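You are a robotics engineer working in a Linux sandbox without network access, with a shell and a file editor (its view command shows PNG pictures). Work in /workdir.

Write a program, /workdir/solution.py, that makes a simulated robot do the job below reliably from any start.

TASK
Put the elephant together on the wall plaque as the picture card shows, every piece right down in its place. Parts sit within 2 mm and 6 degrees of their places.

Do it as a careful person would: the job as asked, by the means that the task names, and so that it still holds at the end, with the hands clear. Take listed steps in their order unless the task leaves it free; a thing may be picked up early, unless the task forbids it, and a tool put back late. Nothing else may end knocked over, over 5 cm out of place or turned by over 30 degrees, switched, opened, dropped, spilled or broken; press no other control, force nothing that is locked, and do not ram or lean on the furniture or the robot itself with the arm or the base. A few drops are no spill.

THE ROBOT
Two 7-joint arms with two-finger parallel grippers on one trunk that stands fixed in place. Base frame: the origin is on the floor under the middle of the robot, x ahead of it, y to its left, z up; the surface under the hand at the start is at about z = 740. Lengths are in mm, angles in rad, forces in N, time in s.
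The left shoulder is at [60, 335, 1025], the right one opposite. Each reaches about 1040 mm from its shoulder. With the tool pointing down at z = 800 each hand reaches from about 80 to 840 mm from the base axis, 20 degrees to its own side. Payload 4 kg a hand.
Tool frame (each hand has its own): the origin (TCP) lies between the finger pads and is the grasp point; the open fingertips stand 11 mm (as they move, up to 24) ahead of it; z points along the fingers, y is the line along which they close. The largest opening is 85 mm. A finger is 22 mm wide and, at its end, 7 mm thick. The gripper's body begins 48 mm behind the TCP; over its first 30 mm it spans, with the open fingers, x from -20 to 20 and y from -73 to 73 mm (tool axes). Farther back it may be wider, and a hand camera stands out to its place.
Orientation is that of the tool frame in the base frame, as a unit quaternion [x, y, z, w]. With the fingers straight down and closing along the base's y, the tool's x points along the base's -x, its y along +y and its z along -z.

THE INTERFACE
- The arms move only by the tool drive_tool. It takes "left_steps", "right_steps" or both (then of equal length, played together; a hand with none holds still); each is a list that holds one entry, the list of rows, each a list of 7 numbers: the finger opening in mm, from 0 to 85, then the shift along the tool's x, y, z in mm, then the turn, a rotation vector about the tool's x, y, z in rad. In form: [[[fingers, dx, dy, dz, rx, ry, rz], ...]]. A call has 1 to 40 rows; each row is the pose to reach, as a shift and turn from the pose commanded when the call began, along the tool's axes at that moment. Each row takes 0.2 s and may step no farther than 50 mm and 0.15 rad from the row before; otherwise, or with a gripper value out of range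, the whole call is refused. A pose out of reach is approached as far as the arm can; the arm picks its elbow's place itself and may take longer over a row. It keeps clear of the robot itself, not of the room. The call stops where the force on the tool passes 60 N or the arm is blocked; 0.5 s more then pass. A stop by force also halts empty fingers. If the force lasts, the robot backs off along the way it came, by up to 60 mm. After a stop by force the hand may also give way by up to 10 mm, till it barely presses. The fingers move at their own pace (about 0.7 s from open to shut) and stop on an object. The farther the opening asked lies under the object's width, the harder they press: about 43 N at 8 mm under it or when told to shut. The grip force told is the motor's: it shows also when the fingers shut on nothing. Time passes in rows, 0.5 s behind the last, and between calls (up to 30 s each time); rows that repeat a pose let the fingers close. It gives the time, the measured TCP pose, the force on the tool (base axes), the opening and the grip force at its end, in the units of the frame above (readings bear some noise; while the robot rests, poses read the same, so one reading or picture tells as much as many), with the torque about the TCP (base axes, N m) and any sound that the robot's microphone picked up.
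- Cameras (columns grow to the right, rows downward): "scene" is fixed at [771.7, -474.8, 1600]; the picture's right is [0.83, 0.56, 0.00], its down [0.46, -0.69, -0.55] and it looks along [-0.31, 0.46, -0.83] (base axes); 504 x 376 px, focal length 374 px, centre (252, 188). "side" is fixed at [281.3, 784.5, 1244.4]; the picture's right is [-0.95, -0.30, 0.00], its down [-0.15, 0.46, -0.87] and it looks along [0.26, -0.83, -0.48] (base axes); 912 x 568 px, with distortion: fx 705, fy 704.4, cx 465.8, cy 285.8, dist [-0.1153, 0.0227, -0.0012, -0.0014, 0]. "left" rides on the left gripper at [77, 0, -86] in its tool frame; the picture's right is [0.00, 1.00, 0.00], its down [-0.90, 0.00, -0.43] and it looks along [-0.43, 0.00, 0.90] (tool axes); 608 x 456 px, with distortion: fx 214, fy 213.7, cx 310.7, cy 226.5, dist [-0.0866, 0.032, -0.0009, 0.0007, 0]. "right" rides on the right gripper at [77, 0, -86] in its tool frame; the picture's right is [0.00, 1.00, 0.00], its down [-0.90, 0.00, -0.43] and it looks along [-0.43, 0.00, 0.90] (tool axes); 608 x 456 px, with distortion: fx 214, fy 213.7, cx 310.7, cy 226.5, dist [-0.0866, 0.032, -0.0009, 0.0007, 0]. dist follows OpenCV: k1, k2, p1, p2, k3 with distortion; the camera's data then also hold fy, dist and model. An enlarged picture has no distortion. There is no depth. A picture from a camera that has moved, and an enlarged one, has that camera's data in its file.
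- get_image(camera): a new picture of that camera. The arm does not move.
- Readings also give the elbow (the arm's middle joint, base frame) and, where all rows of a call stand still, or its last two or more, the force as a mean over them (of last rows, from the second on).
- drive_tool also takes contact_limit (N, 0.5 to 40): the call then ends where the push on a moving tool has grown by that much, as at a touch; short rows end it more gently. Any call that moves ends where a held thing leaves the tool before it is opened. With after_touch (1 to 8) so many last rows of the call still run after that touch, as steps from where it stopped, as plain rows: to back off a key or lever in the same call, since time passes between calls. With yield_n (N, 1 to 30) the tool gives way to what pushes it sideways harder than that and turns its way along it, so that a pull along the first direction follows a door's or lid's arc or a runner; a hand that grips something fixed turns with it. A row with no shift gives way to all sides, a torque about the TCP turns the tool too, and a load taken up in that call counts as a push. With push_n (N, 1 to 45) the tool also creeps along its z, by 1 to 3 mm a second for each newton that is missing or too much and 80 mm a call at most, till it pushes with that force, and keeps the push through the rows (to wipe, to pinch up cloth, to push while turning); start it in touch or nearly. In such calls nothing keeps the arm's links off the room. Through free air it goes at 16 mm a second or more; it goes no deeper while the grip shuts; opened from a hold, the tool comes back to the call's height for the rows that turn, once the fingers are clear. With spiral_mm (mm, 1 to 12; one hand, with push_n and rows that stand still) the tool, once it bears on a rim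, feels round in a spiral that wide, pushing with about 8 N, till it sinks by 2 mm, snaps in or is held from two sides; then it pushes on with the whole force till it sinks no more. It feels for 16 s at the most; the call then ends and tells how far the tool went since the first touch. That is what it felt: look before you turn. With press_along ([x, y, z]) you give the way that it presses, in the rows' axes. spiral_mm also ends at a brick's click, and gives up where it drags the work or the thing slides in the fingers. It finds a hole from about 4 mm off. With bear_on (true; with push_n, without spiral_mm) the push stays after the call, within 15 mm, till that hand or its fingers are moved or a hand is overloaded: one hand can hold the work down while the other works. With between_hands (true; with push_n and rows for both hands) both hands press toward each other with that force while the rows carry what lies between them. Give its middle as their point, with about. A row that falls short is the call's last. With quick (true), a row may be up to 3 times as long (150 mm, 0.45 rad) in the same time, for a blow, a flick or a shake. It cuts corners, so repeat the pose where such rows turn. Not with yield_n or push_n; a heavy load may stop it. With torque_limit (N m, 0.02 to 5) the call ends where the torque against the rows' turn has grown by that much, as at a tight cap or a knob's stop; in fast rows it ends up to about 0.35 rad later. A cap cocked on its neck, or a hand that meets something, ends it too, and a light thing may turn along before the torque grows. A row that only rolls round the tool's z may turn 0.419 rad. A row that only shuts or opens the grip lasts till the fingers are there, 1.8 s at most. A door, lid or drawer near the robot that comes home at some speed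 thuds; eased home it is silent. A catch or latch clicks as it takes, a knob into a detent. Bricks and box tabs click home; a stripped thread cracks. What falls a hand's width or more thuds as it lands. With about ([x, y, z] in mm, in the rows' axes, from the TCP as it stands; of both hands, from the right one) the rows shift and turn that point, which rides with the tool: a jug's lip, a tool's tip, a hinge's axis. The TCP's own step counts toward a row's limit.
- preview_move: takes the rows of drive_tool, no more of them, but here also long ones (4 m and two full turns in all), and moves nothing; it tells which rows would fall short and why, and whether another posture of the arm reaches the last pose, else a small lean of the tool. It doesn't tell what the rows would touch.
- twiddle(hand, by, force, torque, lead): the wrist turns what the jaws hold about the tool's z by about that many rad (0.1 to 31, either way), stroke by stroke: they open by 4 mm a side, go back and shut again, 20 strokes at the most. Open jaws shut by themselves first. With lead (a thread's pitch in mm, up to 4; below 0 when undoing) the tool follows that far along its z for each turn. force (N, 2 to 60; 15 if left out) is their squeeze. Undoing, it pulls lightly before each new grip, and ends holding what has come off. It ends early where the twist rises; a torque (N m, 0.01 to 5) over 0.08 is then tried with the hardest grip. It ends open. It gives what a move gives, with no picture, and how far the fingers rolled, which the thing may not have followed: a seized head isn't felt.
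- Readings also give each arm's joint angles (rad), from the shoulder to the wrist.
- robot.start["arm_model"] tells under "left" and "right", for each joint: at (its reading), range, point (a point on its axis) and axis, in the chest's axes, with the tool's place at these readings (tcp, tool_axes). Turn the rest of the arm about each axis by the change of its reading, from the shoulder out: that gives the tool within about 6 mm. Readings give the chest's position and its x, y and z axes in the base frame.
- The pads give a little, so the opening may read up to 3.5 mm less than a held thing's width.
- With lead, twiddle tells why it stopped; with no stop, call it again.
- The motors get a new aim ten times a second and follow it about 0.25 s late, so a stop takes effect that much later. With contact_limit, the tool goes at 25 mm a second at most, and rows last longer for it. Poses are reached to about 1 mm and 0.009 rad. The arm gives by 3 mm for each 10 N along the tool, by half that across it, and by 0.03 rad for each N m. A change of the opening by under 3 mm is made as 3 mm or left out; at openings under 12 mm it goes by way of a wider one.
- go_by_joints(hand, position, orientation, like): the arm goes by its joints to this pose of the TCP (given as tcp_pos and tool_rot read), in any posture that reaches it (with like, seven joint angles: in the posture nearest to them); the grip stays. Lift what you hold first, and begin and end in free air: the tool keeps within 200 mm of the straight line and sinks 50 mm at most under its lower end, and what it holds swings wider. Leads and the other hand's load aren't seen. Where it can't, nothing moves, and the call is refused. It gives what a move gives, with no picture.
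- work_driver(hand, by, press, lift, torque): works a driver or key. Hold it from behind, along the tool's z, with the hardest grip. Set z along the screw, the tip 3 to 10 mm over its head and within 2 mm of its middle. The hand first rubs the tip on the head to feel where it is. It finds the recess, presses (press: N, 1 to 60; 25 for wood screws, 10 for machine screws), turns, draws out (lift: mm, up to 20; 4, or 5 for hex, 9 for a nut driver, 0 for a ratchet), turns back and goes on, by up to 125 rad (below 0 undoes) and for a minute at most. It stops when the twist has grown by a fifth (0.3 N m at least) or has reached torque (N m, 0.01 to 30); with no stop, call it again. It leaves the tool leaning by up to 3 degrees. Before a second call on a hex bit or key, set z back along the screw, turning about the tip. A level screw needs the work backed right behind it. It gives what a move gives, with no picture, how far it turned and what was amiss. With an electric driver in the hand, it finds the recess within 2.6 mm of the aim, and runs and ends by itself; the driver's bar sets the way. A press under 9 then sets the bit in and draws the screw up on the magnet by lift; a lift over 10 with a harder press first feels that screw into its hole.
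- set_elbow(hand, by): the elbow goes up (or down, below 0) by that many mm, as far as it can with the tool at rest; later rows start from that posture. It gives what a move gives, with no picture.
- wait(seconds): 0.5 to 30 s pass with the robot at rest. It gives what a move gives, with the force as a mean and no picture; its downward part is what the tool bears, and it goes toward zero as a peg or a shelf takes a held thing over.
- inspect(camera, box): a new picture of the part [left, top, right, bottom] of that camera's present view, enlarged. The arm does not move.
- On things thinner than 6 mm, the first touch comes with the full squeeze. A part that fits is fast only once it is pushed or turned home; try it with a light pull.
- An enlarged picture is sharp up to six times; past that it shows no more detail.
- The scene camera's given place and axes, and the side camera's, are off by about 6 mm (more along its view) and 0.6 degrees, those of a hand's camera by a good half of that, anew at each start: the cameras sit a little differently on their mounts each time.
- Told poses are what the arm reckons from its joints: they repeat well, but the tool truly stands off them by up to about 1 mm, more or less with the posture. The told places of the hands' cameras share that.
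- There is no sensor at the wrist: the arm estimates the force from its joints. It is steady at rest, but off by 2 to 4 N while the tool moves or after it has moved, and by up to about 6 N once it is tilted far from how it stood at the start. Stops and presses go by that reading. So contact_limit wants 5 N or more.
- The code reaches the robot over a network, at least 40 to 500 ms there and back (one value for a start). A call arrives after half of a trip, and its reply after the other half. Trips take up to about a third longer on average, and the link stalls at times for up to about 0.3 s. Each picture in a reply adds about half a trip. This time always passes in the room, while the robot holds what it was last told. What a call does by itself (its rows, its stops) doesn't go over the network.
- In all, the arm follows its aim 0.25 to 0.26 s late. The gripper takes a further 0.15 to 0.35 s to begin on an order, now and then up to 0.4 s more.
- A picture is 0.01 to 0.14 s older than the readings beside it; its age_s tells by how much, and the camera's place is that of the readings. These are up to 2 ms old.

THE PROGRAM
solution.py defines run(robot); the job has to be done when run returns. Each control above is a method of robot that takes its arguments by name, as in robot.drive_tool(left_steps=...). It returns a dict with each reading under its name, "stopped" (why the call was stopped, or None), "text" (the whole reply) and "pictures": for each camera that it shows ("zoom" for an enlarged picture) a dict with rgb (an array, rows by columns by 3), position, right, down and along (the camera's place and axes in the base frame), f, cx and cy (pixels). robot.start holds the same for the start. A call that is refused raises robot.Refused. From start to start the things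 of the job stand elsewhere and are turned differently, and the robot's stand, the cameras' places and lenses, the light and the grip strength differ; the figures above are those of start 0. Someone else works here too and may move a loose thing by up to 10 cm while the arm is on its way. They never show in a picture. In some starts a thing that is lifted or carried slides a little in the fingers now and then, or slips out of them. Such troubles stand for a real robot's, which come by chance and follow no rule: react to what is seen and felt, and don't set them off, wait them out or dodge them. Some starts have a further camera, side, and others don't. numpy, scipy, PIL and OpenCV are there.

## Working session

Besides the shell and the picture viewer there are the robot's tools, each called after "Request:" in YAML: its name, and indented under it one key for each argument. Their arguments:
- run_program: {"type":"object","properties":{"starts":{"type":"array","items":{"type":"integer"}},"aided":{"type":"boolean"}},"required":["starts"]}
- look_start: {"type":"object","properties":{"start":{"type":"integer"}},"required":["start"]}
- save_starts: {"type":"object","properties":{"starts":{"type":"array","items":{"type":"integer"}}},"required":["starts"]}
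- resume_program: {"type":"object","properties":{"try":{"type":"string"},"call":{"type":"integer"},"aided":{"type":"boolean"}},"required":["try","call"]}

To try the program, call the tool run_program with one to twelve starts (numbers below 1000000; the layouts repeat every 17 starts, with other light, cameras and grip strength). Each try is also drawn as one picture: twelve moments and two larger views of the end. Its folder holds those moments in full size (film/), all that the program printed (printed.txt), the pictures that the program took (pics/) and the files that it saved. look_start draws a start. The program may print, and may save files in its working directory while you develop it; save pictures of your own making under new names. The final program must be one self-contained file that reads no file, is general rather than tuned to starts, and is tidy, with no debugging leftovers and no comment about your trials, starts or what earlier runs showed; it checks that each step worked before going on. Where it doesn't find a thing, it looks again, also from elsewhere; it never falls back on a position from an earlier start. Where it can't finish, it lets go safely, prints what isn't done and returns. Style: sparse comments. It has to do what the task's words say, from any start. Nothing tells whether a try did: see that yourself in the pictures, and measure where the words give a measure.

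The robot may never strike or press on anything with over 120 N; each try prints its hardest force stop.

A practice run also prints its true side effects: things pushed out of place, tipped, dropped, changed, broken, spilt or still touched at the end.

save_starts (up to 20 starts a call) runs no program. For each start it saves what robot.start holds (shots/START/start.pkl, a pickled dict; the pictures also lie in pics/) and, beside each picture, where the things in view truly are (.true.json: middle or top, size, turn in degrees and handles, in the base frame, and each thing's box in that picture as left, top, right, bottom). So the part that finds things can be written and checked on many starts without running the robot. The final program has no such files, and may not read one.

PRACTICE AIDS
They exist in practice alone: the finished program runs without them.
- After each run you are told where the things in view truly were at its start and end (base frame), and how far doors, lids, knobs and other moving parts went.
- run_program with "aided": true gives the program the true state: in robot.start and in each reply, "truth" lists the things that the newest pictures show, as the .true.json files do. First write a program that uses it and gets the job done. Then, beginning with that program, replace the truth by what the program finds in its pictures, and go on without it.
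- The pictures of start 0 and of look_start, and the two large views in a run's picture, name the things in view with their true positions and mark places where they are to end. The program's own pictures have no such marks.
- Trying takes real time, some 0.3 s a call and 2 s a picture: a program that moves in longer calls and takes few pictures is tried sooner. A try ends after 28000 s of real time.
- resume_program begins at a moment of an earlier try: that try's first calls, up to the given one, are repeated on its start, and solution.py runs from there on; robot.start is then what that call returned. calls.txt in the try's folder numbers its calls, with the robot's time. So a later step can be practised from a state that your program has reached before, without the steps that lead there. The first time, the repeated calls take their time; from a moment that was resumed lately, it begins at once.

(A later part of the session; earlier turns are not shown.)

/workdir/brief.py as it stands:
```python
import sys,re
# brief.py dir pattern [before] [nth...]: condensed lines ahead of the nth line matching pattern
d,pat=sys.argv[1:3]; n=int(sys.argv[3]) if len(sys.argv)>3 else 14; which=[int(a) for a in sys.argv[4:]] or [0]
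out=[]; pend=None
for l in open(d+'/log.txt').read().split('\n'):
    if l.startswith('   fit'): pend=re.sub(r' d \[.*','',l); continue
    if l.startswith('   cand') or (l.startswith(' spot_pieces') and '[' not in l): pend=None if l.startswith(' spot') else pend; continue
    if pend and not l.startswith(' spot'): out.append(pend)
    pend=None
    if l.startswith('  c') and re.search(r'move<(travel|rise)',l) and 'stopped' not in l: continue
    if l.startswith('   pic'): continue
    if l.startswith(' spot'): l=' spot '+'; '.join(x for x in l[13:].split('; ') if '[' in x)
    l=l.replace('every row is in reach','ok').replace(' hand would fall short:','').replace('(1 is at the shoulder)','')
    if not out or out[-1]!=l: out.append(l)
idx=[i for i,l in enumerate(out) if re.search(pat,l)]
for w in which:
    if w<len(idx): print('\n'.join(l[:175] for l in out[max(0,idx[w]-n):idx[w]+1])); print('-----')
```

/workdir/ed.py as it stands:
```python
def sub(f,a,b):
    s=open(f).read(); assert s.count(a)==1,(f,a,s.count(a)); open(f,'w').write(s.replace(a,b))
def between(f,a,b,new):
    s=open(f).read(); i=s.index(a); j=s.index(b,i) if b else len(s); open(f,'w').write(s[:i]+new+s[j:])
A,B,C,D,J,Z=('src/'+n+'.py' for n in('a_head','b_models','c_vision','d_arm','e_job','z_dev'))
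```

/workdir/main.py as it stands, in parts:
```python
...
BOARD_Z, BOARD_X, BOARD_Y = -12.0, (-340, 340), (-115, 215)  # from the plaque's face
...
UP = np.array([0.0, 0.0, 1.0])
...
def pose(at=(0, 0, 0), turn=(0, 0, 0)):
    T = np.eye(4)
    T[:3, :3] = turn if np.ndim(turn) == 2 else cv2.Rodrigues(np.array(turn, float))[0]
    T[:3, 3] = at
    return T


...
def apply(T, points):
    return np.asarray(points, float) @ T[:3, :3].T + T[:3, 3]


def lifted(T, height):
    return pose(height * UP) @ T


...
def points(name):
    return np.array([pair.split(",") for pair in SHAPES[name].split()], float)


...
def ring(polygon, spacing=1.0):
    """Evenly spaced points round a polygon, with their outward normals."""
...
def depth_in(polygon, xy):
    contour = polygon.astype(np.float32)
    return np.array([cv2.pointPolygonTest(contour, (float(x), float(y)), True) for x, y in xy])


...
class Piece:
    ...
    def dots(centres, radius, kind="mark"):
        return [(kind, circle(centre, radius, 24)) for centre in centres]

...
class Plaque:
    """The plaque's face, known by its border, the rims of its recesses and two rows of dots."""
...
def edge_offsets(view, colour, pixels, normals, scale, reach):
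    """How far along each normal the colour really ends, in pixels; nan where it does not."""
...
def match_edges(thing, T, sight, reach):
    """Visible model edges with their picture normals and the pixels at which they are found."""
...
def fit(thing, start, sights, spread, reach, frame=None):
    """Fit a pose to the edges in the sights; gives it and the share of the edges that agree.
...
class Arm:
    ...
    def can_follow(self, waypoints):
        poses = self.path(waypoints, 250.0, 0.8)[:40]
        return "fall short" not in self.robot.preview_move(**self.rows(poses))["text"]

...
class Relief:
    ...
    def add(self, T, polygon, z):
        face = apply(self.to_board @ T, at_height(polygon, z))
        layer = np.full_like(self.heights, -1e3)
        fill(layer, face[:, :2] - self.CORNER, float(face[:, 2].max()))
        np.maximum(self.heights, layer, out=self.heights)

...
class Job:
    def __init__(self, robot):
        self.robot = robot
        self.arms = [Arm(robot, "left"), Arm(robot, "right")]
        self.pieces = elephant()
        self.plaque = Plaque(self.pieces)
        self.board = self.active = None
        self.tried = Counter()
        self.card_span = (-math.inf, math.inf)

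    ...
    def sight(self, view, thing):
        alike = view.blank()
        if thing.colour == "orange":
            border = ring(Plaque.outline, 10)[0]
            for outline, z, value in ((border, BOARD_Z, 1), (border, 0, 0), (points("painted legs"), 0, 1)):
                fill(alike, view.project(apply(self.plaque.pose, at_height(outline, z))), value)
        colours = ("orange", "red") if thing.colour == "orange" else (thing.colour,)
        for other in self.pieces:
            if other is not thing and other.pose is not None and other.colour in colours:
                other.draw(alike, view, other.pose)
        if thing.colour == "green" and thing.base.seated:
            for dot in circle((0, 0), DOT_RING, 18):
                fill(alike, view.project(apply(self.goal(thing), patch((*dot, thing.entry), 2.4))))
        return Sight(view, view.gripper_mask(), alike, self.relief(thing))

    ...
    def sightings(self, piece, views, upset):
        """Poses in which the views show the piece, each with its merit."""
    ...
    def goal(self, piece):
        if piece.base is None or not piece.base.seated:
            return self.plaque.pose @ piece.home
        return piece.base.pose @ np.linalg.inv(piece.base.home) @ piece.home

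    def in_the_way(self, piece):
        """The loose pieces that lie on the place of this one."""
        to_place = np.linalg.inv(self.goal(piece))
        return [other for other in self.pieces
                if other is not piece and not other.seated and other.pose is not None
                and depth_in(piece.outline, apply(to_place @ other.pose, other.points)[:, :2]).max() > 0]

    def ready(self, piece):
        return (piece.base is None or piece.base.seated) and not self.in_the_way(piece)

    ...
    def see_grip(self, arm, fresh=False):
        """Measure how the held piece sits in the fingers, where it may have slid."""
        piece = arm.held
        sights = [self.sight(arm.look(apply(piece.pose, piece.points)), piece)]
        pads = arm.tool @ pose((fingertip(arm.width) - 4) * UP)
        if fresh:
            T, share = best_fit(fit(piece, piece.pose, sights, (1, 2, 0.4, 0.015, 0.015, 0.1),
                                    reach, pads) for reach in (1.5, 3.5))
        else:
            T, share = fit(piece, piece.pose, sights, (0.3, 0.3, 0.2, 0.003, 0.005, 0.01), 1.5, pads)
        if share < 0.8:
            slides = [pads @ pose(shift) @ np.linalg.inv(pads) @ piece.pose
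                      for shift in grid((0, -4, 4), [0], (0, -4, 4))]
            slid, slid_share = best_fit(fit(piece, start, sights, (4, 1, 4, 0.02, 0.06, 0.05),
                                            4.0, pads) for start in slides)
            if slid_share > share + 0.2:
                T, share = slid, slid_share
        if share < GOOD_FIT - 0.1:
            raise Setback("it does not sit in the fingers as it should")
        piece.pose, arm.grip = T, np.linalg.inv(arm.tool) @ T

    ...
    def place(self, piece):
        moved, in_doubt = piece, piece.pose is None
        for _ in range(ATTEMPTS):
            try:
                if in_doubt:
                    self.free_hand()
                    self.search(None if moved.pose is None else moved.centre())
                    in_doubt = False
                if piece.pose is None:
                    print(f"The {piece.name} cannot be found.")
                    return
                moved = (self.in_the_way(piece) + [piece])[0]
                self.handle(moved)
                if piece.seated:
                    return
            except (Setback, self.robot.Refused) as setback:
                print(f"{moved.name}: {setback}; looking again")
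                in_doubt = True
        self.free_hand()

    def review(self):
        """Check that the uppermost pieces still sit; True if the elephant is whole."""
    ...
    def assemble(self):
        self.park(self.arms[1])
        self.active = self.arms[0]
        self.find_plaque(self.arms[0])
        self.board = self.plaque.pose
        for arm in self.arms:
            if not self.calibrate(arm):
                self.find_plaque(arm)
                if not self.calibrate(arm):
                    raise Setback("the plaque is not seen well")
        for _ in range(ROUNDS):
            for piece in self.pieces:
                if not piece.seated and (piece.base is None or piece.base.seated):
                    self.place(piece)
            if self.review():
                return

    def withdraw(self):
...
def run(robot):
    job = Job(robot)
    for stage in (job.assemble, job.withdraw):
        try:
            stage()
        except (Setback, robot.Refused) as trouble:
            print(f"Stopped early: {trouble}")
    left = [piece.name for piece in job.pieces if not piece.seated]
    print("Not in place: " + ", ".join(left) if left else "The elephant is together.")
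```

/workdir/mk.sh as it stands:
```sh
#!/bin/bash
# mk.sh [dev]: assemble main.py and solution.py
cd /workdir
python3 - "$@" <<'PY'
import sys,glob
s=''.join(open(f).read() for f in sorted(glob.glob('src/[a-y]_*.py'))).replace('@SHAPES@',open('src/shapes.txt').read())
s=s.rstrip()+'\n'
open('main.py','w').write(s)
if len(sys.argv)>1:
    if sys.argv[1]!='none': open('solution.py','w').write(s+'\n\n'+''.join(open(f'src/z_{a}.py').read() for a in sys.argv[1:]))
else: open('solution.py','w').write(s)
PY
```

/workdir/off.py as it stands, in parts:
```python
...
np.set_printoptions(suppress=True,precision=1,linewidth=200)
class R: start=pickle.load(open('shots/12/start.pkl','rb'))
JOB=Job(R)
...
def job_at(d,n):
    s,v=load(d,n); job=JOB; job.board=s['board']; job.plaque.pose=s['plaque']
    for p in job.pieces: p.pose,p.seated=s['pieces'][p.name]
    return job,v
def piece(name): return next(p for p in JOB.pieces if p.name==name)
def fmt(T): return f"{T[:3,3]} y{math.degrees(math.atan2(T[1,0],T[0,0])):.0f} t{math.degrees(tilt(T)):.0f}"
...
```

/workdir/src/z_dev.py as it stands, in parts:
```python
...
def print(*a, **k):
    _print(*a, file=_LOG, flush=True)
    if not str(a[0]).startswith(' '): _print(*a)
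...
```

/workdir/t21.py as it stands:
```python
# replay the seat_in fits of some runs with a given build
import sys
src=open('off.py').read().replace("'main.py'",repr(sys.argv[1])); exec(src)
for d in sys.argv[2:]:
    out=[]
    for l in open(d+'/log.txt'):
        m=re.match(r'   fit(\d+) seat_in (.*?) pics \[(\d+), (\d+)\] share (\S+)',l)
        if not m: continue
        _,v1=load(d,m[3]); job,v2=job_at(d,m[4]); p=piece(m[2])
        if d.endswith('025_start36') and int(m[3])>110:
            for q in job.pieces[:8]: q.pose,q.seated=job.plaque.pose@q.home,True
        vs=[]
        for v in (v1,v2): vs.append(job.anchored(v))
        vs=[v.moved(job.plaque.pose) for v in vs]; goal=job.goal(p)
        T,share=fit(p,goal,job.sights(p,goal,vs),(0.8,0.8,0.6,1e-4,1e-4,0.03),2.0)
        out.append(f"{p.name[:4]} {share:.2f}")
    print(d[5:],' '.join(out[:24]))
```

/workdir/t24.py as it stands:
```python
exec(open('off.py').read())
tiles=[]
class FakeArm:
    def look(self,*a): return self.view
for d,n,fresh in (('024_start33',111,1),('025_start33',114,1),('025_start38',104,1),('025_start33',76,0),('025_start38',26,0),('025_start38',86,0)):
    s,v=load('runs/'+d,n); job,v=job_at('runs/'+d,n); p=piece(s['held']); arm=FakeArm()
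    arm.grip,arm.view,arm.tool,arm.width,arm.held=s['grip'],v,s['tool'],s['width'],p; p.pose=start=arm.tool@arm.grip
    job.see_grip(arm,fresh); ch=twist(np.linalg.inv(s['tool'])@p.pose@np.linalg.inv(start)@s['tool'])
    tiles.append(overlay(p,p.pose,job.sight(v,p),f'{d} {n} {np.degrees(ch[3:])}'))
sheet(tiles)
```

View /workdir/v/ov.png

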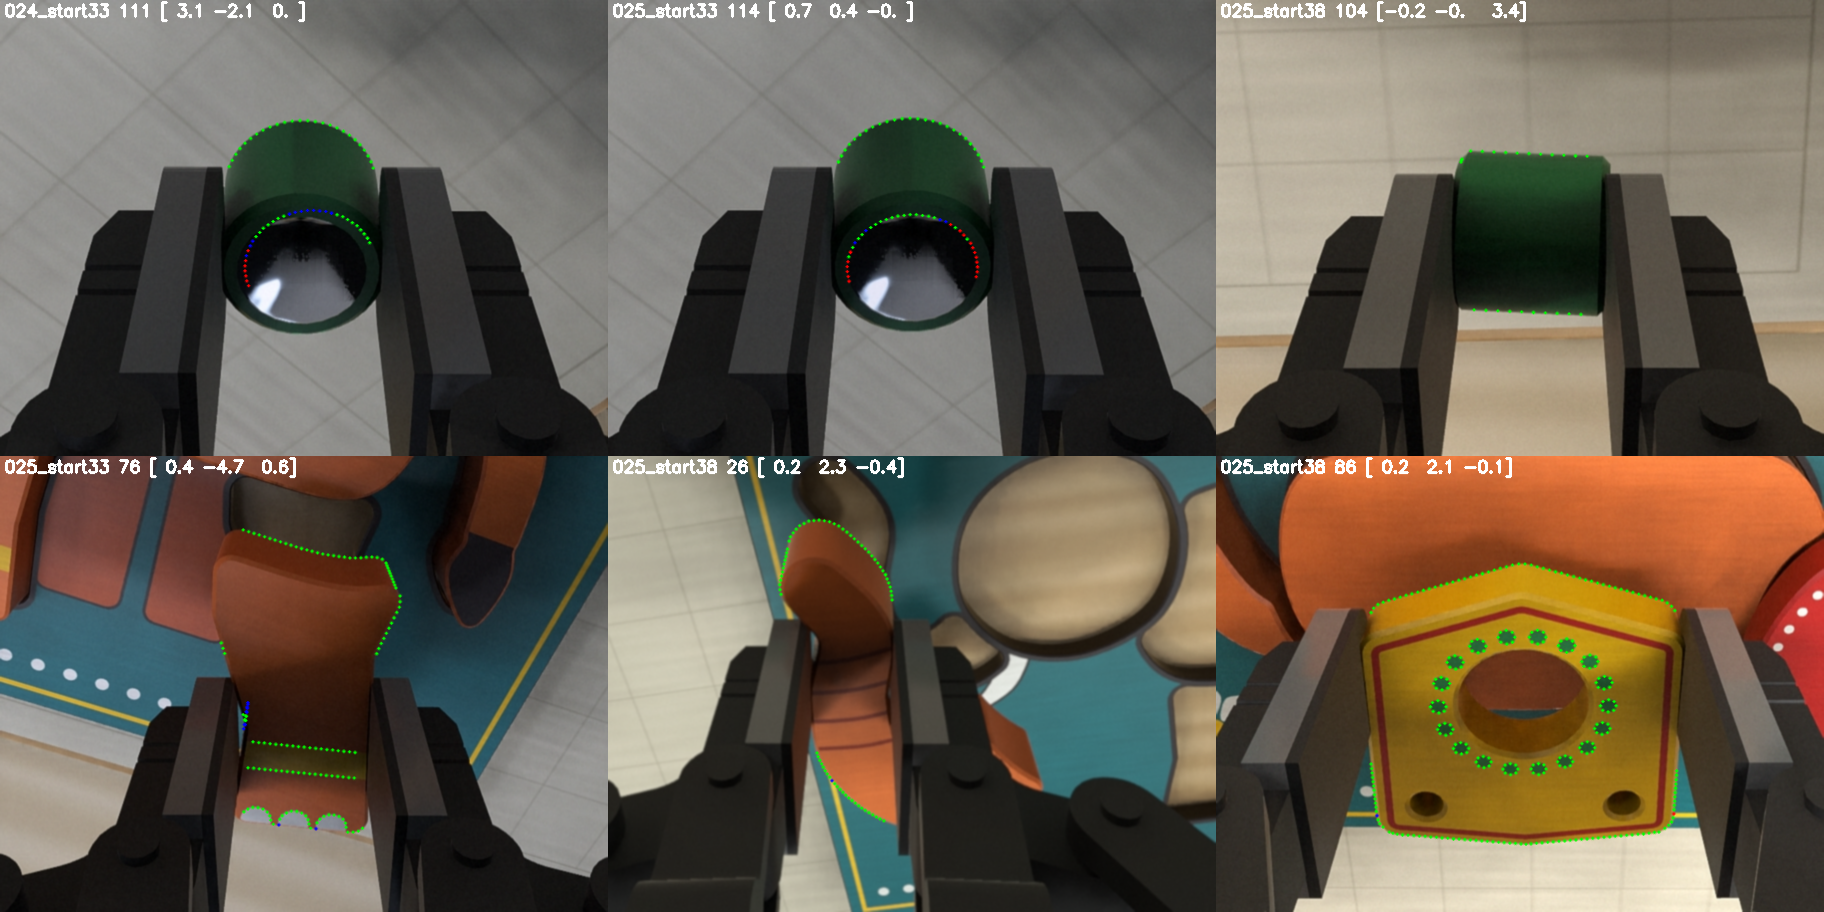

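```bash
cd /workdir && python3 - <<'E'
from ed import *
sub(J,'(1, 2, 0.4, 0.015, 0.015, 0.1)','(1, 2, 0.4, 0.004, 0.015, 0.1)')
E
./mk.sh none; cat > t25.py <<'E'
exec(open('off.py').read())
d='runs/025_start36'
for n in list(range(104,119,2))+[128,129]:
    job,v=job_at(d,n)
    for q in job.pieces[:7]: q.pose,q.seated=job.plaque.pose@q.home,True
    for q in job.pieces[7:]: q.pose,q.seated=None,False
    print(n,[(p.name,round(m,2),fmt(T)) for p in job.pieces[7:] for m,_,T in list(job.sightings(p,[v],p.round))[:1]])
E
(python3 t21.py main.py runs/025_start36 runs/024_start33 runs/025_start33 > /tmp/a.txt & python3 t25.py > /tmp/b.txt; wait); cat /tmp/a.txt /tmp/b.txt; python3 brief.py runs/025_start36 'plan saddle' 1 0 1 2 3 4 5| cut -c1-140; grep -m3 -A3 'preview' runs/025_start36/log.txt >/dev/null; grep 'fall short' runs/025_start36/log.txt | cut -c1-220 | head -5
```

```text
025_start36 tail 0.82 trun 0.92 head 0.92 body 0.99 fron 0.97 hind 0.93 ear 0.84 sadd 0.90 sadd 0.88 sadd 0.82 tail 0.97 trun 0.72 body 0.85 body 0.91 body 0.92 body 0.92 fron 0.93 fron 0.92 hind 0.79 hind 0.84 ear 0.74 tail 0.98 trun 0.92 fron 0.92
024_start33 tail 0.98 trun 0.87 head 0.91 body 0.97 fron 0.98 hind 0.92 ear 0.89 sadd 0.99 mirr 0.85 tail 0.97 trun 0.92 fron 0.95 hind 0.99 ear 0.63 mirr 0.76
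025_start33 tail 0.85 trun 0.92 head 0.94 body 0.96 fron 0.99 hind 0.97 ear 0.83 sadd 1.00 mirr 0.74 tail 0.96 trun 0.91 fron 0.98 hind 0.99 ear 0.63 mirr 0.88
104 [('saddle cloth', np.float64(1.64), '[610.4  66.2 774.6] y-90 t0')]
106 []
108 [('saddle cloth', np.float64(1.65), '[610.7  65.9 770.7] y-90 t0')]
110 []
112 [('mirror boss', np.float64(1.25), '[ 558.8 -231.9  744.5] y0 t0')]
114 [('saddle cloth', np.float64(1.62), '[610.4  65.9 773.2] y-90 t0')]
116 []
118 []
128 []
129 []
 seat_in ear seated True rel [ 0.32 -0.07 -0.01] [-0.03  0.08 -0.16] cpu 0.4
 plan saddle cloth none cpu 0.0
-----
   fit321 resting_pose saddle cloth pics [86] share 1.00 -> [ 677.7 -203.5  747.8] yaw -132.3 tilt 0.0
 plan saddle cloth right cost 1.7 gcost 0 w 51.6 open 74 pitch 0 target [610.  65. 794.] cpu 0.1
-----
  c280 t596.2 right set_fingers<let_go n3  at [ 530.3 -145.1  770.1] miss [0.1 0.1 0. ] [ 0. -0. -0.] w3.5 j567 [-0.   0.7 -0.4] o58/58.1 F[
 plan saddle cloth right cost 1.5 gcost 0 w 51.6 open 74 pitch 0 target [611.  65. 794.] cpu 0.1
-----
   fit352 resting_pose saddle cloth pics [93] share 1.00 -> [ 529.7 -145.   747.9] yaw -90.0 tilt 0.0
 plan saddle cloth right cost 1.5 gcost 0 w 51.6 open 74 pitch 0 target [611.  65. 794.] cpu 0.1
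-----
```

```bash
cd /workdir && ./mk.sh none && awk 'length>100 {print FILENAME": "FNR": "$0}' src/[a-e]_*.py; python3 - <<'E'
import ast,re
s=open('main.py').read(); t=ast.parse(s)
names=set()
for n in ast.walk(t):
    if isinstance(n,(ast.FunctionDef,ast.ClassDef)): names.add(n.name)
    if isinstance(n,ast.Name) and isinstance(n.ctx,ast.Store): names.add(n.id)
    if isinstance(n,ast.Attribute) and isinstance(n.ctx,ast.Store): names.add(n.attr)
    if isinstance(n,ast.arg): names.add(n.arg)
    if isinstance(n,ast.alias): names.add(n.asname or n.name)
print([n for n in names if len(re.findall(r'\b'+n+r'\b',s))<2])
E
```

```text
src/b_models.py: 173:                  pegs=points("head pegs"), paint=[("yellow", points("cap")), ("mark", points("eye")),
src/c_vision.py: 133:     offsets = edge_offsets(view, thing.colour, pixels, normals, scale, reach) if len(at) else at[:, 0]
src/c_vision.py: 150:         matches = [(sight.view, *match_edges(thing, moved @ local, sight, span)) for sight in sights]
src/d_arm.py: 140:             pixels = cv2.projectPoints(seen, np.zeros(3), np.zeros(3), self.lens, self.distortion)[0]
src/e_job.py: 116:             for outline, z, value in ((border, BOARD_Z, 1), (border, 0, 0), (points("painted legs"), 0, 1)):
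src/e_job.py: 192:             misses = [apply(camera @ pose(v[:3], v[3:6]), local) - corners for camera, local in seen]
src/e_job.py: 218:         """Of two views the first is shifted, so that the arm's errors don't make their rays miss."""
src/e_job.py: 361:                 and depth_in(piece.outline, apply(to_place @ other.pose, other.points)[:, :2]).max() > 0]
src/e_job.py: 388:         return {arm: sorted(spots, key=lambda spot: math.dist(spot[:2], (520, 150 * arm.side)))[:30:3]
src/e_job.py: 392:         """Poses of the piece, in some attitude but turned any way, in which the arm can leave it."""
src/e_job.py: 490:             if not arm.can_follow([lifted(tool, 45), tool, lifted(tool, 45), lifted(target, 40), target]):
src/e_job.py: 536:             T, share = fit(piece, piece.pose, sights, (0.3, 0.3, 0.2, 0.003, 0.005, 0.01), 1.5, pads)
[]
```

```bash
cd /workdir && cat > e28.py <<'E'
from ed import *
sub(B,'''                 pegs=points("head pegs"), paint=[("yellow", points("cap")), ("mark", points("eye")),
                                                  *dots(points("cap dots"), 1.2)])
''','''                 paint=[("yellow", points("cap")), ("mark", points("eye")),
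                        *dots(points("cap dots"), 1.2)], pegs=points("head pegs"))
''')
sub(C,'''    offsets = edge_offsets(view, thing.colour, pixels, normals, scale, reach) if len(at) else at[:, 0]
    return at, normals, pixels + offsets[:, None] * normals, scale
''','''    if len(at):
        pixels += edge_offsets(view, thing.colour, pixels, normals, scale, reach)[:, None] * normals
    return at, normals, pixels, scale
''')
sub(C,'''        matches = [(sight.view, *match_edges(thing, moved @ local, sight, span)) for sight in sights]
''','''        matches = [(sight.view, *match_edges(thing, moved @ local, sight, span))
                   for sight in sights]
''')
sub(D,'''            pixels = cv2.projectPoints(seen, np.zeros(3), np.zeros(3), self.lens, self.distortion)[0]
''','''            pixels, _ = cv2.projectPoints(seen, 0 * UP, 0 * UP, self.lens, self.distortion)
''')
sub(J,'''            border = ring(Plaque.outline, 10)[0]
            for outline, z, value in ((border, BOARD_Z, 1), (border, 0, 0), (points("painted legs"), 0, 1)):
''','''            border, legs = ring(Plaque.outline, 10)[0], points("painted legs")
            for outline, z, value in ((border, BOARD_Z, 1), (border, 0, 0), (legs, 0, 1)):
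''')
sub(J,'''            misses = [apply(camera @ pose(v[:3], v[3:6]), local) - corners for camera, local in seen]
''','''            mount = pose(v[:3], v[3:6])
            misses = [apply(camera @ mount, local) - corners for camera, local in seen]
''')
sub(J,'''"""Of two views the first is shifted, so that the arm's errors don't make their rays miss."""''','''"""Of two views the first is shifted, lest the arm's errors make their rays miss."""''')
between(J,'    def in_the_way','    def ready','''    def in_the_way(self, piece):
        """The loose pieces that lie on the place of this one."""
        to_place = np.linalg.inv(self.goal(piece))
        loose = {other: apply(to_place @ other.pose, other.points)[:, :2] for other in self.pieces
                 if other is not piece and not other.seated and other.pose is not None}
        return [other for other, xy in loose.items() if depth_in(piece.outline, xy).max() > 0]

''')
sub(J,'''        return {arm: sorted(spots, key=lambda spot: math.dist(spot[:2], (520, 150 * arm.side)))[:30:3]
''','''        return {arm: sorted(spots, key=lambda at: math.dist(at[:2], (520, 150 * arm.side)))[:30:3]
''')
sub(J,'''"""Poses of the piece, in some attitude but turned any way, in which the arm can leave it."""''','''"""Poses, in some attitude but turned any way, in which the arm can leave the piece."""''')
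sub(J,'''            if not arm.can_follow([lifted(tool, 45), tool, lifted(tool, 45), lifted(target, 40), target]):
''','''            above = lifted(tool, 45)
            if not arm.can_follow([above, tool, above, lifted(target, 40), target]):
''')
sub(J,'''            T, share = fit(piece, piece.pose, sights, (0.3, 0.3, 0.2, 0.003, 0.005, 0.01), 1.5, pads)
''','''            T, share = fit(piece, piece.pose, sights, (0.3, 0.3, 0.2, 0.003, 0.005, 0.01),
                           1.5, pads)
''')
sub(J,'''        self.robot = robot
        self.arms''','''        self.troubles = (Setback, robot.Refused, ValueError, cv2.error)
        self.arms''')
sub(J,'except (Setback, self.robot.Refused) as setback:','except self.troubles as setback:')
sub(J,'except (Setback, robot.Refused) as trouble:','except job.troubles as trouble:')
sub(J,'''            if self.review():
                return
''','''            with contextlib.suppress(*self.troubles):
                if self.review():
                    return
''')
E
python3 e28.py && grep -n 'self.robot' src/e_job.py; ./mk.sh dev && awk 'length>100' main.py && python3 t24.py && cp -r src src_bak6
```

```text
Traceback (most recent call last):
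  File "/workdir/t24.py", line 1, in <module>
    exec(open('off.py').read())
    ~~~~^^^^^^^^^^^^^^^^^^^^^^^
  File "<string>", line 5, in <module>
  File "<string>", line 945, in __init__
AttributeError: type object 'R' has no attribute 'Refused'
```

Request:
run_program:
  starts: [36,40,41,42,43,45,46,47,48,49,50,51]
  aided: true

```text
start 36: the program ran to its end; ended at 762 s after 362 calls; force stops 0; side effects: none; picture: runs/026_start36/film.png
truly, at the start (base frame, mm): body piece middle [485.0, 335.0, 762.0], turned 125.0 degrees; head piece middle [519.0, -81.0, 762.0], turned -96.0 degrees; trunk piece middle [479.0, -258.0, 755.0], turned 109.0 degrees; front leg piece middle [610.0, 386.0, 756.0], turned -10.0 degrees; hind leg piece middle [596.0, -76.0, 756.0], turned -178.0 degrees; tail piece middle [617.0, 303.0, 756.0], turned -89.0 degrees; ear piece middle [723.0, 329.0, 753.0], turned 139.0 degrees; saddle cloth piece middle [677.0, -203.0, 753.0], turned -132.0 degrees; mirror boss middle [558.0, -233.0, 757.0], turned -93.0 degrees; wall plaque middle [590.0, 90.0, 754.0], turned -90.0 degrees; cream project board middle [640.0, 90.0, 744.0], turned -90.0 degrees
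truly, at the end (base frame, mm): body piece middle [607.0, 70.0, 768.0], turned -90.0 degrees; head piece middle [619.0, 139.0, 768.0], turned -90.0 degrees; trunk piece middle [620.0, 180.0, 762.0], turned -90.0 degrees; front leg piece middle [551.0, 101.0, 762.0], turned -90.0 degrees; hind leg piece middle [552.0, 30.0, 762.0], turned -90.0 degrees; tail piece middle [593.0, 4.0, 762.0], turned -90.0 degrees; ear piece middle [615.0, 124.0, 776.0], turned -91.0 degrees; saddle cloth piece middle [610.0, 66.0, 776.0], turned -90.0 degrees; mirror boss middle [604.0, 65.0, 780.0], turned -93.0 degrees
tail: it slipped out of the fingers; looking again
front leg: it slipped out of the fingers; looking again
The elephant is together.
calls 362 pics 122 cpu 78.244116928

start 40: the program ran to its end; ended at 427 s after 274 calls; force stops 0; side effects: none; picture: runs/026_start40/film.png
truly, at the start (base frame, mm): body piece middle [568.0, 185.0, 762.0], turned -30.0 degrees; head piece middle [516.0, -196.0, 760.0], turned -67.0 degrees; trunk piece middle [582.0, -324.0, 756.0], turned 123.0 degrees; front leg piece middle [660.0, 286.0, 756.0], turned -10.0 degrees; hind leg piece middle [650.0, -178.0, 756.0], turned -97.0 degrees; tail piece middle [750.0, 161.0, 756.0], turned -146.0 degrees; ear piece middle [771.0, 246.0, 753.0], turned -148.0 degrees; saddle cloth piece middle [684.0, -285.0, 753.0], turned -55.0 degrees; mirror boss middle [808.0, -281.0, 757.0], turned 107.0 degrees; wall plaque middle [640.0, -10.0, 754.0], turned -90.0 degrees
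truly, at the end (base frame, mm): body piece middle [657.0, -30.0, 768.0], turned -90.0 degrees; head piece middle [670.0, 40.0, 768.0], turned -90.0 degrees; trunk piece middle [670.0, 80.0, 762.0], turned -90.0 degrees; front leg piece middle [602.0, 1.0, 762.0], turned -90.0 degrees; hind leg piece middle [602.0, -70.0, 762.0], turned -90.0 degrees; tail piece middle [643.0, -96.0, 762.0], turned -90.0 degrees; ear piece middle [666.0, 24.0, 776.0], turned -91.0 degrees; saddle cloth piece middle [660.0, -34.0, 776.0], turned -90.0 degrees; mirror boss middle [655.0, -34.0, 780.0], turned 108.0 degrees
The elephant is together.
calls 274 pics 98 cpu 39.64175324

start 41: the program ran to its end; ended at 23 s after 14 calls; force stops 0; side effects: none; picture: runs/026_start41/film.png
truly, at the start (base frame, mm): body piece middle [502.0, 355.0, 762.0], turned -11.0 degrees; head piece middle [506.0, -96.0, 762.0], turned 133.0 degrees; trunk piece middle [511.0, -207.0, 756.0], turned -57.0 degrees; front leg piece middle [610.0, 386.0, 756.0], turned -10.0 degrees; hind leg piece middle [647.0, -77.0, 756.0], turned -91.0 degrees; tail piece middle [626.0, 273.0, 756.0], turned -125.0 degrees; ear piece middle [727.0, 350.0, 753.0], turned 175.0 degrees; saddle cloth piece middle [634.0, -185.0, 753.0], turned -55.0 degrees; mirror boss middle [703.0, -201.0, 757.0], turned -65.0 degrees; wall plaque middle [590.0, 90.0, 754.0], turned -90.0 degrees; cream project board middle [640.0, 90.0, 744.0], turned -90.0 degrees
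truly, at the end (base frame, mm): body piece middle [502.0, 355.0, 762.0], turned -11.0 degrees; head piece middle [506.0, -96.0, 762.0], turned 133.0 degrees; trunk piece middle [511.0, -207.0, 756.0], turned -57.0 degrees; front leg piece middle [610.0, 386.0, 756.0], turned -10.0 degrees; hind leg piece middle [647.0, -77.0, 756.0], turned -91.0 degrees; tail piece middle [626.0, 273.0, 756.0], turned -125.0 degrees; ear piece middle [727.0, 350.0, 753.0], turned 175.0 degrees; saddle cloth piece middle [634.0, -185.0, 753.0], turned -55.0 degrees; mirror boss middle [703.0, -201.0, 757.0], turned -65.0 degrees
Stopped early: the arm fell short
Not in place: tail, trunk, head, body, front leg, hind leg, ear, saddle cloth, mirror boss
calls 14 pics 2 cpu 1.27373508

start 42: the program ran to its end; ended at 503 s after 309 calls; force stops 0; side effects: none; picture: runs/026_start42/film.png
truly, at the start (base frame, mm): body piece middle [501.0, 242.0, 762.0], turned -27.0 degrees; head piece middle [530.0, -150.0, 762.0], turned -140.0 degrees; trunk piece middle [551.0, -301.0, 756.0], turned -153.0 degrees; front leg piece middle [610.0, 336.0, 756.0], turned -10.0 degrees; hind leg piece middle [640.0, -156.0, 756.0], turned 100.0 degrees; tail piece middle [640.0, 243.0, 756.0], turned -57.0 degrees; ear piece middle [739.0, 256.0, 753.0], turned -73.0 degrees; saddle cloth piece middle [715.0, -249.0, 753.0], turned -75.0 degrees; mirror boss middle [451.0, -146.0, 750.0], turned 85.0 degrees; wall plaque middle [590.0, 40.0, 754.0], turned -90.0 degrees; cream project board middle [640.0, 40.0, 744.0], turned -90.0 degrees
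truly, at the end (base frame, mm): body piece middle [607.0, 19.0, 768.0], turned -90.0 degrees; head piece middle [620.0, 89.0, 768.0], turned -90.0 degrees; trunk piece middle [620.0, 130.0, 762.0], turned -90.0 degrees; front leg piece middle [552.0, 51.0, 762.0], turned -90.0 degrees; hind leg piece middle [552.0, -21.0, 762.0], turned -90.0 degrees; tail piece middle [593.0, -47.0, 762.0], turned -90.0 degrees; ear piece middle [616.0, 74.0, 776.0], turned -90.0 degrees; saddle cloth piece middle [610.0, 15.0, 776.0], turned -90.0 degrees; mirror boss middle [604.0, 15.0, 780.0], turned 29.0 degrees
The elephant is together.
calls 309 pics 104 cpu 34.108143096

start 43: the program ran to its end; ended at 483 s after 308 calls; force stops 0; side effects: none; picture: runs/026_start43/film.png
truly, at the start (base frame, mm): body piece middle [522.0, 291.0, 762.0], turned 103.0 degrees; head piece middle [510.0, -169.0, 762.0], turned -176.0 degrees; trunk piece middle [517.0, -264.0, 756.0], turned 112.0 degrees; front leg piece middle [597.0, 375.0, 756.0], turned 26.0 degrees; hind leg piece middle [615.0, -146.0, 756.0], turned 50.0 degrees; tail piece middle [626.0, 223.0, 756.0], turned -125.0 degrees; ear piece middle [739.0, 307.0, 753.0], turned -6.0 degrees; saddle cloth piece middle [659.0, -291.0, 753.0], turned -135.0 degrees; mirror boss middle [653.0, -211.0, 757.0], turned 111.0 degrees; wall plaque middle [590.0, 40.0, 754.0], turned -90.0 degrees; cream project board middle [640.0, 40.0, 744.0], turned -90.0 degrees
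truly, at the end (base frame, mm): body piece middle [607.0, 19.0, 768.0], turned -90.0 degrees; head piece middle [620.0, 89.0, 768.0], turned -90.0 degrees; trunk piece middle [620.0, 130.0, 762.0], turned -90.0 degrees; front leg piece middle [551.0, 51.0, 762.0], turned -90.0 degrees; hind leg piece middle [552.0, -21.0, 762.0], turned -90.0 degrees; tail piece middle [593.0, -47.0, 762.0], turned -90.0 degrees; ear piece middle [616.0, 73.0, 776.0], turned -90.0 degrees; saddle cloth piece middle [610.0, 14.0, 776.0], turned -90.0 degrees; mirror boss middle [604.0, 14.0, 780.0], turned 111.0 degrees
body: it slipped out of the fingers; looking again
The elephant is together.
calls 308 pics 107 cpu 37.294452898

start 45: the program ran to its end; ended at 561 s after 329 calls; force stops 0; side effects: none; picture: runs/026_start45/film.png
truly, at the start (base frame, mm): body piece middle [501.0, 285.0, 762.0], turned -156.0 degrees; head piece middle [503.0, -160.0, 762.0], turned 104.0 degrees; trunk piece middle [486.0, -246.0, 756.0], turned 104.0 degrees; front leg piece middle [604.0, 379.0, 756.0], turned -52.0 degrees; hind leg piece middle [615.0, -146.0, 756.0], turned 50.0 degrees; tail piece middle [693.0, 203.0, 756.0], turned -105.0 degrees; ear piece middle [743.0, 269.0, 753.0], turned -156.0 degrees; saddle cloth piece middle [634.0, -235.0, 753.0], turned -55.0 degrees; mirror boss middle [711.0, -228.0, 757.0], turned -109.0 degrees; wall plaque middle [590.0, 40.0, 754.0], turned -90.0 degrees; cream project board middle [640.0, 40.0, 744.0], turned -90.0 degrees
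truly, at the end (base frame, mm): body piece middle [607.0, 19.0, 768.0], turned -90.0 degrees; head piece middle [620.0, 90.0, 768.0], turned -90.0 degrees; trunk piece middle [619.0, 130.0, 762.0], turned -90.0 degrees; front leg piece middle [551.0, 51.0, 762.0], turned -91.0 degrees; hind leg piece middle [552.0, -20.0, 762.0], turned -90.0 degrees; tail piece middle [593.0, -46.0, 762.0], turned -91.0 degrees; ear piece middle [616.0, 74.0, 776.0], turned -90.0 degrees; saddle cloth piece middle [609.0, 15.0, 776.0], turned -90.0 degrees; mirror boss middle [603.0, 15.0, 780.0], turned -108.0 degrees
head: it slipped out of the fingers; looking again
saddle cloth: it slipped out of the fingers; looking again
The elephant is together.
calls 329 pics 112 cpu 39.810871217

start 46: the program ran to its end; ended at 659 s after 327 calls; force stops 0; side effects: none; picture: runs/026_start46/film.png
truly, at the start (base frame, mm): body piece middle [553.0, 243.0, 762.0], turned 167.0 degrees; head piece middle [542.0, -190.0, 762.0], turned -38.0 degrees; trunk piece middle [604.0, -292.0, 756.0], turned -65.0 degrees; front leg piece middle [653.0, 324.0, 756.0], turned 164.0 degrees; hind leg piece middle [660.0, -212.0, 756.0], turned -124.0 degrees; tail piece middle [676.0, 173.0, 756.0], turned -125.0 degrees; ear piece middle [774.0, 216.0, 753.0], turned 170.0 degrees; saddle cloth piece middle [728.0, -335.0, 753.0], turned -3.0 degrees; mirror boss middle [757.0, -273.0, 757.0], turned -102.0 degrees; wall plaque middle [640.0, -10.0, 754.0], turned -90.0 degrees; cream project board middle [690.0, -10.0, 744.0], turned -90.0 degrees
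truly, at the end (base frame, mm): body piece middle [657.0, -31.0, 768.0], turned -90.0 degrees; head piece middle [670.0, 39.0, 768.0], turned -90.0 degrees; trunk piece middle [670.0, 80.0, 762.0], turned -90.0 degrees; front leg piece middle [602.0, 1.0, 762.0], turned -90.0 degrees; hind leg piece middle [602.0, -71.0, 762.0], turned -90.0 degrees; tail piece middle [643.0, -96.0, 762.0], turned -90.0 degrees; ear piece middle [667.0, 23.0, 776.0], turned -91.0 degrees; saddle cloth piece middle [660.0, -35.0, 776.0], turned -90.0 degrees; mirror boss middle [655.0, -34.0, 780.0], turned -101.0 degrees
ear: it is not where it was; looking again
The elephant is together.
calls 327 pics 113 cpu 35.99167791

start 47: the program ran to its end; ended at 571 s after 318 calls; force stops 0; side effects: none; picture: runs/026_start47/film.png
truly, at the start (base frame, mm): body piece middle [498.0, 247.0, 762.0], turned 92.0 degrees; head piece middle [500.0, -136.0, 762.0], turned -39.0 degrees; trunk piece middle [520.0, -285.0, 756.0], turned -143.0 degrees; front leg piece middle [610.0, 336.0, 756.0], turned -10.0 degrees; hind leg piece middle [615.0, -146.0, 756.0], turned 50.0 degrees; tail piece middle [633.0, 261.0, 756.0], turned -84.0 degrees; ear piece middle [739.0, 289.0, 753.0], turned 81.0 degrees; saddle cloth piece middle [611.0, -244.0, 753.0], turned 120.0 degrees; mirror boss middle [663.0, -326.0, 750.0], turned -175.0 degrees; wall plaque middle [590.0, 40.0, 754.0], turned -90.0 degrees; cream project board middle [640.0, 40.0, 744.0], turned -90.0 degrees
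truly, at the end (base frame, mm): body piece middle [607.0, 20.0, 768.0], turned -90.0 degrees; head piece middle [620.0, 90.0, 768.0], turned -89.0 degrees; trunk piece middle [621.0, 131.0, 762.0], turned -90.0 degrees; front leg piece middle [552.0, 52.0, 762.0], turned -90.0 degrees; hind leg piece middle [552.0, -20.0, 762.0], turned -90.0 degrees; tail piece middle [593.0, -46.0, 762.0], turned -91.0 degrees; ear piece middle [617.0, 74.0, 776.0], turned -90.0 degrees; saddle cloth piece middle [610.0, 16.0, 776.0], turned -90.0 degrees; mirror boss middle [604.0, 15.0, 780.0], turned 150.0 degrees
body: it slipped out of the fingers; looking again
The elephant is together.
calls 318 pics 107 cpu 37.776378657

start 48: the program ran to its end; ended at 439 s after 270 calls; force stops 0; side effects: none; picture: runs/026_start48/film.png
truly, at the start (base frame, mm): body piece middle [536.0, 257.0, 762.0], turned -70.0 degrees; head piece middle [530.0, -150.0, 762.0], turned -140.0 degrees; trunk piece middle [470.0, -283.0, 756.0], turned 82.0 degrees; front leg piece middle [610.0, 336.0, 756.0], turned -10.0 degrees; hind leg piece middle [615.0, -146.0, 756.0], turned 50.0 degrees; tail piece middle [712.0, 165.0, 756.0], turned -5.0 degrees; ear piece middle [750.0, 272.0, 753.0], turned 152.0 degrees; saddle cloth piece middle [663.0, -252.0, 753.0], turned 49.0 degrees; mirror boss middle [781.0, -180.0, 757.0], turned -127.0 degrees; wall plaque middle [590.0, 40.0, 754.0], turned -90.0 degrees; cream project board middle [640.0, 40.0, 744.0], turned -90.0 degrees
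truly, at the end (base frame, mm): body piece middle [607.0, 19.0, 768.0], turned -90.0 degrees; head piece middle [620.0, 89.0, 768.0], turned -90.0 degrees; trunk piece middle [620.0, 129.0, 762.0], turned -90.0 degrees; front leg piece middle [552.0, 50.0, 762.0], turned -90.0 degrees; hind leg piece middle [553.0, -21.0, 762.0], turned -90.0 degrees; tail piece middle [594.0, -47.0, 762.0], turned -90.0 degrees; ear piece middle [616.0, 72.0, 776.0], turned -89.0 degrees; saddle cloth piece middle [610.0, 15.0, 776.0], turned -90.0 degrees; mirror boss middle [604.0, 15.0, 780.0], turned -127.0 degrees
The elephant is together.
calls 270 pics 96 cpu 29.040136365

start 49: the program ran to its end; ended at 714 s after 369 calls; force stops 0; side effects: none; picture: runs/026_start49/film.png
truly, at the start (base frame, mm): body piece middle [586.0, 257.0, 762.0], turned -70.0 degrees; head piece middle [536.0, -172.0, 762.0], turned -139.0 degrees; trunk piece middle [568.0, -295.0, 756.0], turned -79.0 degrees; front leg piece middle [661.0, 373.0, 756.0], turned -159.0 degrees; hind leg piece middle [632.0, -138.0, 756.0], turned -17.0 degrees; tail piece middle [737.0, 211.0, 756.0], turned -7.0 degrees; ear piece middle [797.0, 320.0, 753.0], turned 125.0 degrees; saddle cloth piece middle [684.0, -235.0, 753.0], turned -55.0 degrees; mirror boss middle [793.0, -270.0, 757.0], turned 176.0 degrees; wall plaque middle [640.0, 40.0, 754.0], turned -90.0 degrees; cream project board middle [690.0, 40.0, 744.0], turned -90.0 degrees
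truly, at the end (base frame, mm): body piece middle [657.0, 19.0, 768.0], turned -90.0 degrees; head piece middle [670.0, 89.0, 768.0], turned -90.0 degrees; trunk piece middle [671.0, 130.0, 762.0], turned -90.0 degrees; front leg piece middle [602.0, 51.0, 762.0], turned -90.0 degrees; hind leg piece middle [603.0, -21.0, 762.0], turned -90.0 degrees; tail piece middle [644.0, -47.0, 762.0], turned -90.0 degrees; ear piece middle [666.0, 74.0, 776.0], turned -90.0 degrees; saddle cloth piece middle [660.0, 16.0, 776.0], turned -91.0 degrees; mirror boss middle [655.0, 16.0, 780.0], turned 176.0 degrees
hind leg: it slipped out of the fingers; looking again
ear: it slipped out of the fingers; looking again
The elephant is together.
calls 369 pics 122 cpu 54.080799821

start 50: the program ran to its end; ended at 447 s after 279 calls; force stops 0; side effects: none; picture: runs/026_start50/film.png
truly, at the start (base frame, mm): body piece middle [522.0, 314.0, 762.0], turned 16.0 degrees; head piece middle [530.0, -150.0, 762.0], turned -140.0 degrees; trunk piece middle [492.0, -306.0, 756.0], turned -155.0 degrees; front leg piece middle [610.0, 336.0, 756.0], turned -10.0 degrees; hind leg piece middle [615.0, -146.0, 756.0], turned 50.0 degrees; tail piece middle [626.0, 223.0, 756.0], turned -125.0 degrees; ear piece middle [724.0, 263.0, 753.0], turned 71.0 degrees; saddle cloth piece middle [634.0, -236.0, 753.0], turned -55.0 degrees; mirror boss middle [741.0, -196.0, 757.0], turned 50.0 degrees; wall plaque middle [590.0, 40.0, 754.0], turned -90.0 degrees; cream project board middle [640.0, 40.0, 744.0], turned -90.0 degrees
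truly, at the end (base frame, mm): body piece middle [607.0, 20.0, 768.0], turned -90.0 degrees; head piece middle [620.0, 89.0, 768.0], turned -90.0 degrees; trunk piece middle [620.0, 130.0, 762.0], turned -90.0 degrees; front leg piece middle [552.0, 51.0, 762.0], turned -91.0 degrees; hind leg piece middle [553.0, -21.0, 762.0], turned -90.0 degrees; tail piece middle [593.0, -47.0, 762.0], turned -90.0 degrees; ear piece middle [616.0, 73.0, 776.0], turned -90.0 degrees; saddle cloth piece middle [610.0, 15.0, 776.0], turned -90.0 degrees; mirror boss middle [604.0, 15.0, 780.0], turned 51.0 degrees
The elephant is together.
calls 279 pics 99 cpu 43.658665209

start 51: the program ran to its end; ended at 479 s after 306 calls; force stops 0; side effects: none; picture: runs/026_start51/film.png
truly, at the start (base frame, mm): body piece middle [468.0, 219.0, 761.0], turned 168.0 degrees; head piece middle [530.0, -150.0, 762.0], turned -140.0 degrees; trunk piece middle [480.0, -291.0, 756.0], turned 91.0 degrees; front leg piece middle [610.0, 336.0, 756.0], turned -10.0 degrees; hind leg piece middle [615.0, -146.0, 756.0], turned 50.0 degrees; tail piece middle [626.0, 223.0, 756.0], turned -125.0 degrees; ear piece middle [728.0, 249.0, 753.0], turned -44.0 degrees; saddle cloth piece middle [638.0, -299.0, 753.0], turned 149.0 degrees; mirror boss middle [762.0, -242.0, 757.0], turned 43.0 degrees; wall plaque middle [590.0, 40.0, 754.0], turned -90.0 degrees; cream project board middle [640.0, 40.0, 744.0], turned -90.0 degrees
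truly, at the end (base frame, mm): body piece middle [607.0, 19.0, 768.0], turned -90.0 degrees; head piece middle [620.0, 90.0, 768.0], turned -90.0 degrees; trunk piece middle [620.0, 130.0, 762.0], turned -90.0 degrees; front leg piece middle [552.0, 51.0, 762.0], turned -90.0 degrees; hind leg piece middle [552.0, -21.0, 762.0], turned -90.0 degrees; tail piece middle [594.0, -47.0, 762.0], turned -90.0 degrees; ear piece middle [617.0, 73.0, 776.0], turned -90.0 degrees; saddle cloth piece middle [610.0, 15.0, 776.0], turned -90.0 degrees; mirror boss middle [605.0, 16.0, 780.0], turned 36.0 degrees
mirror boss: the fingers did not close on it; looking again
The elephant is together.
calls 306 pics 107 cpu 32.395310665
```

```bash
cd /workdir && sed -i 's/^class R: start=/class R: Refused=KeyError; start=/' off.py; cp -r src src_bak6; cut -c1-260 runs/026_start41/log.txt; cut -c1-200 runs/026_start41/calls.txt | head -20; grep -c 'fell short\|fall short' runs/02[3456]_*/log.txt | grep -v ':0'
```

```text
  c1 t3.2 right move<park n12  at [ 380.  -440.  1010.2] miss [ 0.2 -0.2  0.5] [ 0.2  0.1 -0.2] w0.7 j567 [0.1 1.2 2.4] o85/85.2 F[-0.1, -1.4, -0.1]
  c2 t6.3 left move<find_plaque n12  at [ 480.1  149.8 1010.6] miss [ 0.1 -0.2  0.6] [-0.2  0.1 -0.1] w1.4 j567 [0.5 1.4 1.3] o85/85.2 F[2.5, -0.9, -0.8]
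   pic1 left f 301 eye [ 439.   85. 1097.] call 3
   fit1 spot_plaque plaque pics [1] share 0.20 -> [596.7  87.3 759.1] yaw 90.2 tilt 0.5 d [ 2.7  -7.49 -0.93] [ 0.17  0.47 -0.11]
   fit2 spot_plaque plaque pics [1] share 0.77 -> [590.4  86.8 757.6] yaw -89.8 tilt 0.7 d [-2.26  1.23 -2.36] [-0.43 -0.56 -0.11]
  c4 t9.7 left move<travel n12  at [606.2 168.9 911.5] miss [-0.2 -0.4  0.2] [ 0.   0.  -0.2] w0.5 j567 [0.9 1.4 2.1] o85/85.2 F[0.7, 0.7, -0.7]
   pic2 left f 385 eye [530. 156. 998.] call 5
   fit3 calibrate plaque pics [2] share 0.99 -> [588.7  87.8 758.4] yaw -89.8 tilt 0.5 d [-0.92 -1.76  0.73] [-0.43 -0.22  0.06]
  c6 t11.8 left move<travel n7  at [606.   78.4 911.1] miss [-0.4 49.1 -0.2] [0.3 0.  0. ] w0.6 j567 [1.2 1.7 1.9] o85/85.2 F[0.7, -0.5, -0.9] left hand out of reach, approached as far as the arm can: row 3 (row 3
  c7 t12.6 left move<travel n5  at [606.   78.6 911.4] miss [-0.4 49.3  0.1] [0.3 0.1 0.1] w0.6 j567 [1.2 1.7 1.9] o85/85.2 F[0.6, -0.5, -0.8] left hand out of reach, approached as far as the arm can: row 1 (row 1
  c8 t13.4 left move<travel n5  at [606.   78.6 911.4] miss [-0.4 49.3  0.1] [0.2 0.1 0.1] w0.6 j567 [1.2 1.7 1.9] o85/85.2 F[0.6, -0.5, -0.8] left hand out of reach, approached as far as the arm can: row 1 (row 1
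Stopped early: the arm fell short
  c9 t14.3 left move<uncramp n7  at [607.4  80.2 921.4] miss [   1.4    1.6 -110. ] [ 0.  -0.  -0.5] w0.6 j567 [1.2 1.7 2. ] o85/85.2 F[0.3, -0.4, -0.4] left hand out of reach, approached as far as the arm can: row 1 (row 1
  c10 t15.1 left move<uncramp n6  at [608.9  82.7 934.6] miss [  2.9   4.1 -96.8] [ 0.6 -0.2 -1. ] w0.6 j567 [1.2 1.7 2. ] o85/85.2 F[1.1, 0.4, -1.1] left hand out of reach, approached as far as the arm can: row 1 (row 1
  c11 t16.0 left move<uncramp n6  at [608.5  82.7 939.2] miss [  2.5   4.1 -92.2] [ 0.5 -0.1 -1. ] w0.6 j567 [1.1 1.7 2. ] o85/85.2 F[2.1, -0.5, -0.9] left hand out of reach, approached as far as the arm can: row 1 (row 1
  c13 t20.0 left move<rise n4  at [ 492.   298.7 1088.2] miss [ 0.3 -0.3 -0.3] [-0.   0.1 -0. ] w0.1 j567 [0.7 1.7 2.4] o85/85.2 F[0.4, -1.7, -1.1]
  c14 t23.0 left move<travel n12  at [ 380.4  440.3 1010.6] miss [0.6 0.1 0.9] [-0.1 -0.2  0.1] w0.7 j567 [0.5 1.3 1.9] o85/85.2 F[2.0, -1.3, 0.9]
Not in place: tail, trunk, head, body, front leg, hind leg, ear, saddle cloth, mirror boss
calls 14 pics 2 cpu 1.27373508
1 3.2 s drive_tool
2 6.3 s drive_tool
3 6.4 s inspect
4 9.7 s drive_tool
5 9.8 s inspect
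6 11.8 s drive_tool
7 12.6 s drive_tool
8 13.4 s drive_tool
9 14.3 s drive_tool
10 15.1 s drive_tool
11 16.0 s drive_tool
12 18.5 s go_by_joints
13 20.0 s drive_tool
14 23.0 s drive_tool
runs/023_start22/log.txt:3
runs/023_start25/log.txt:1
runs/024_start29/log.txt:3
runs/026_start41/log.txt:1
runs/026_start42/log.txt:1
runs/026_start46/log.txt:3
```

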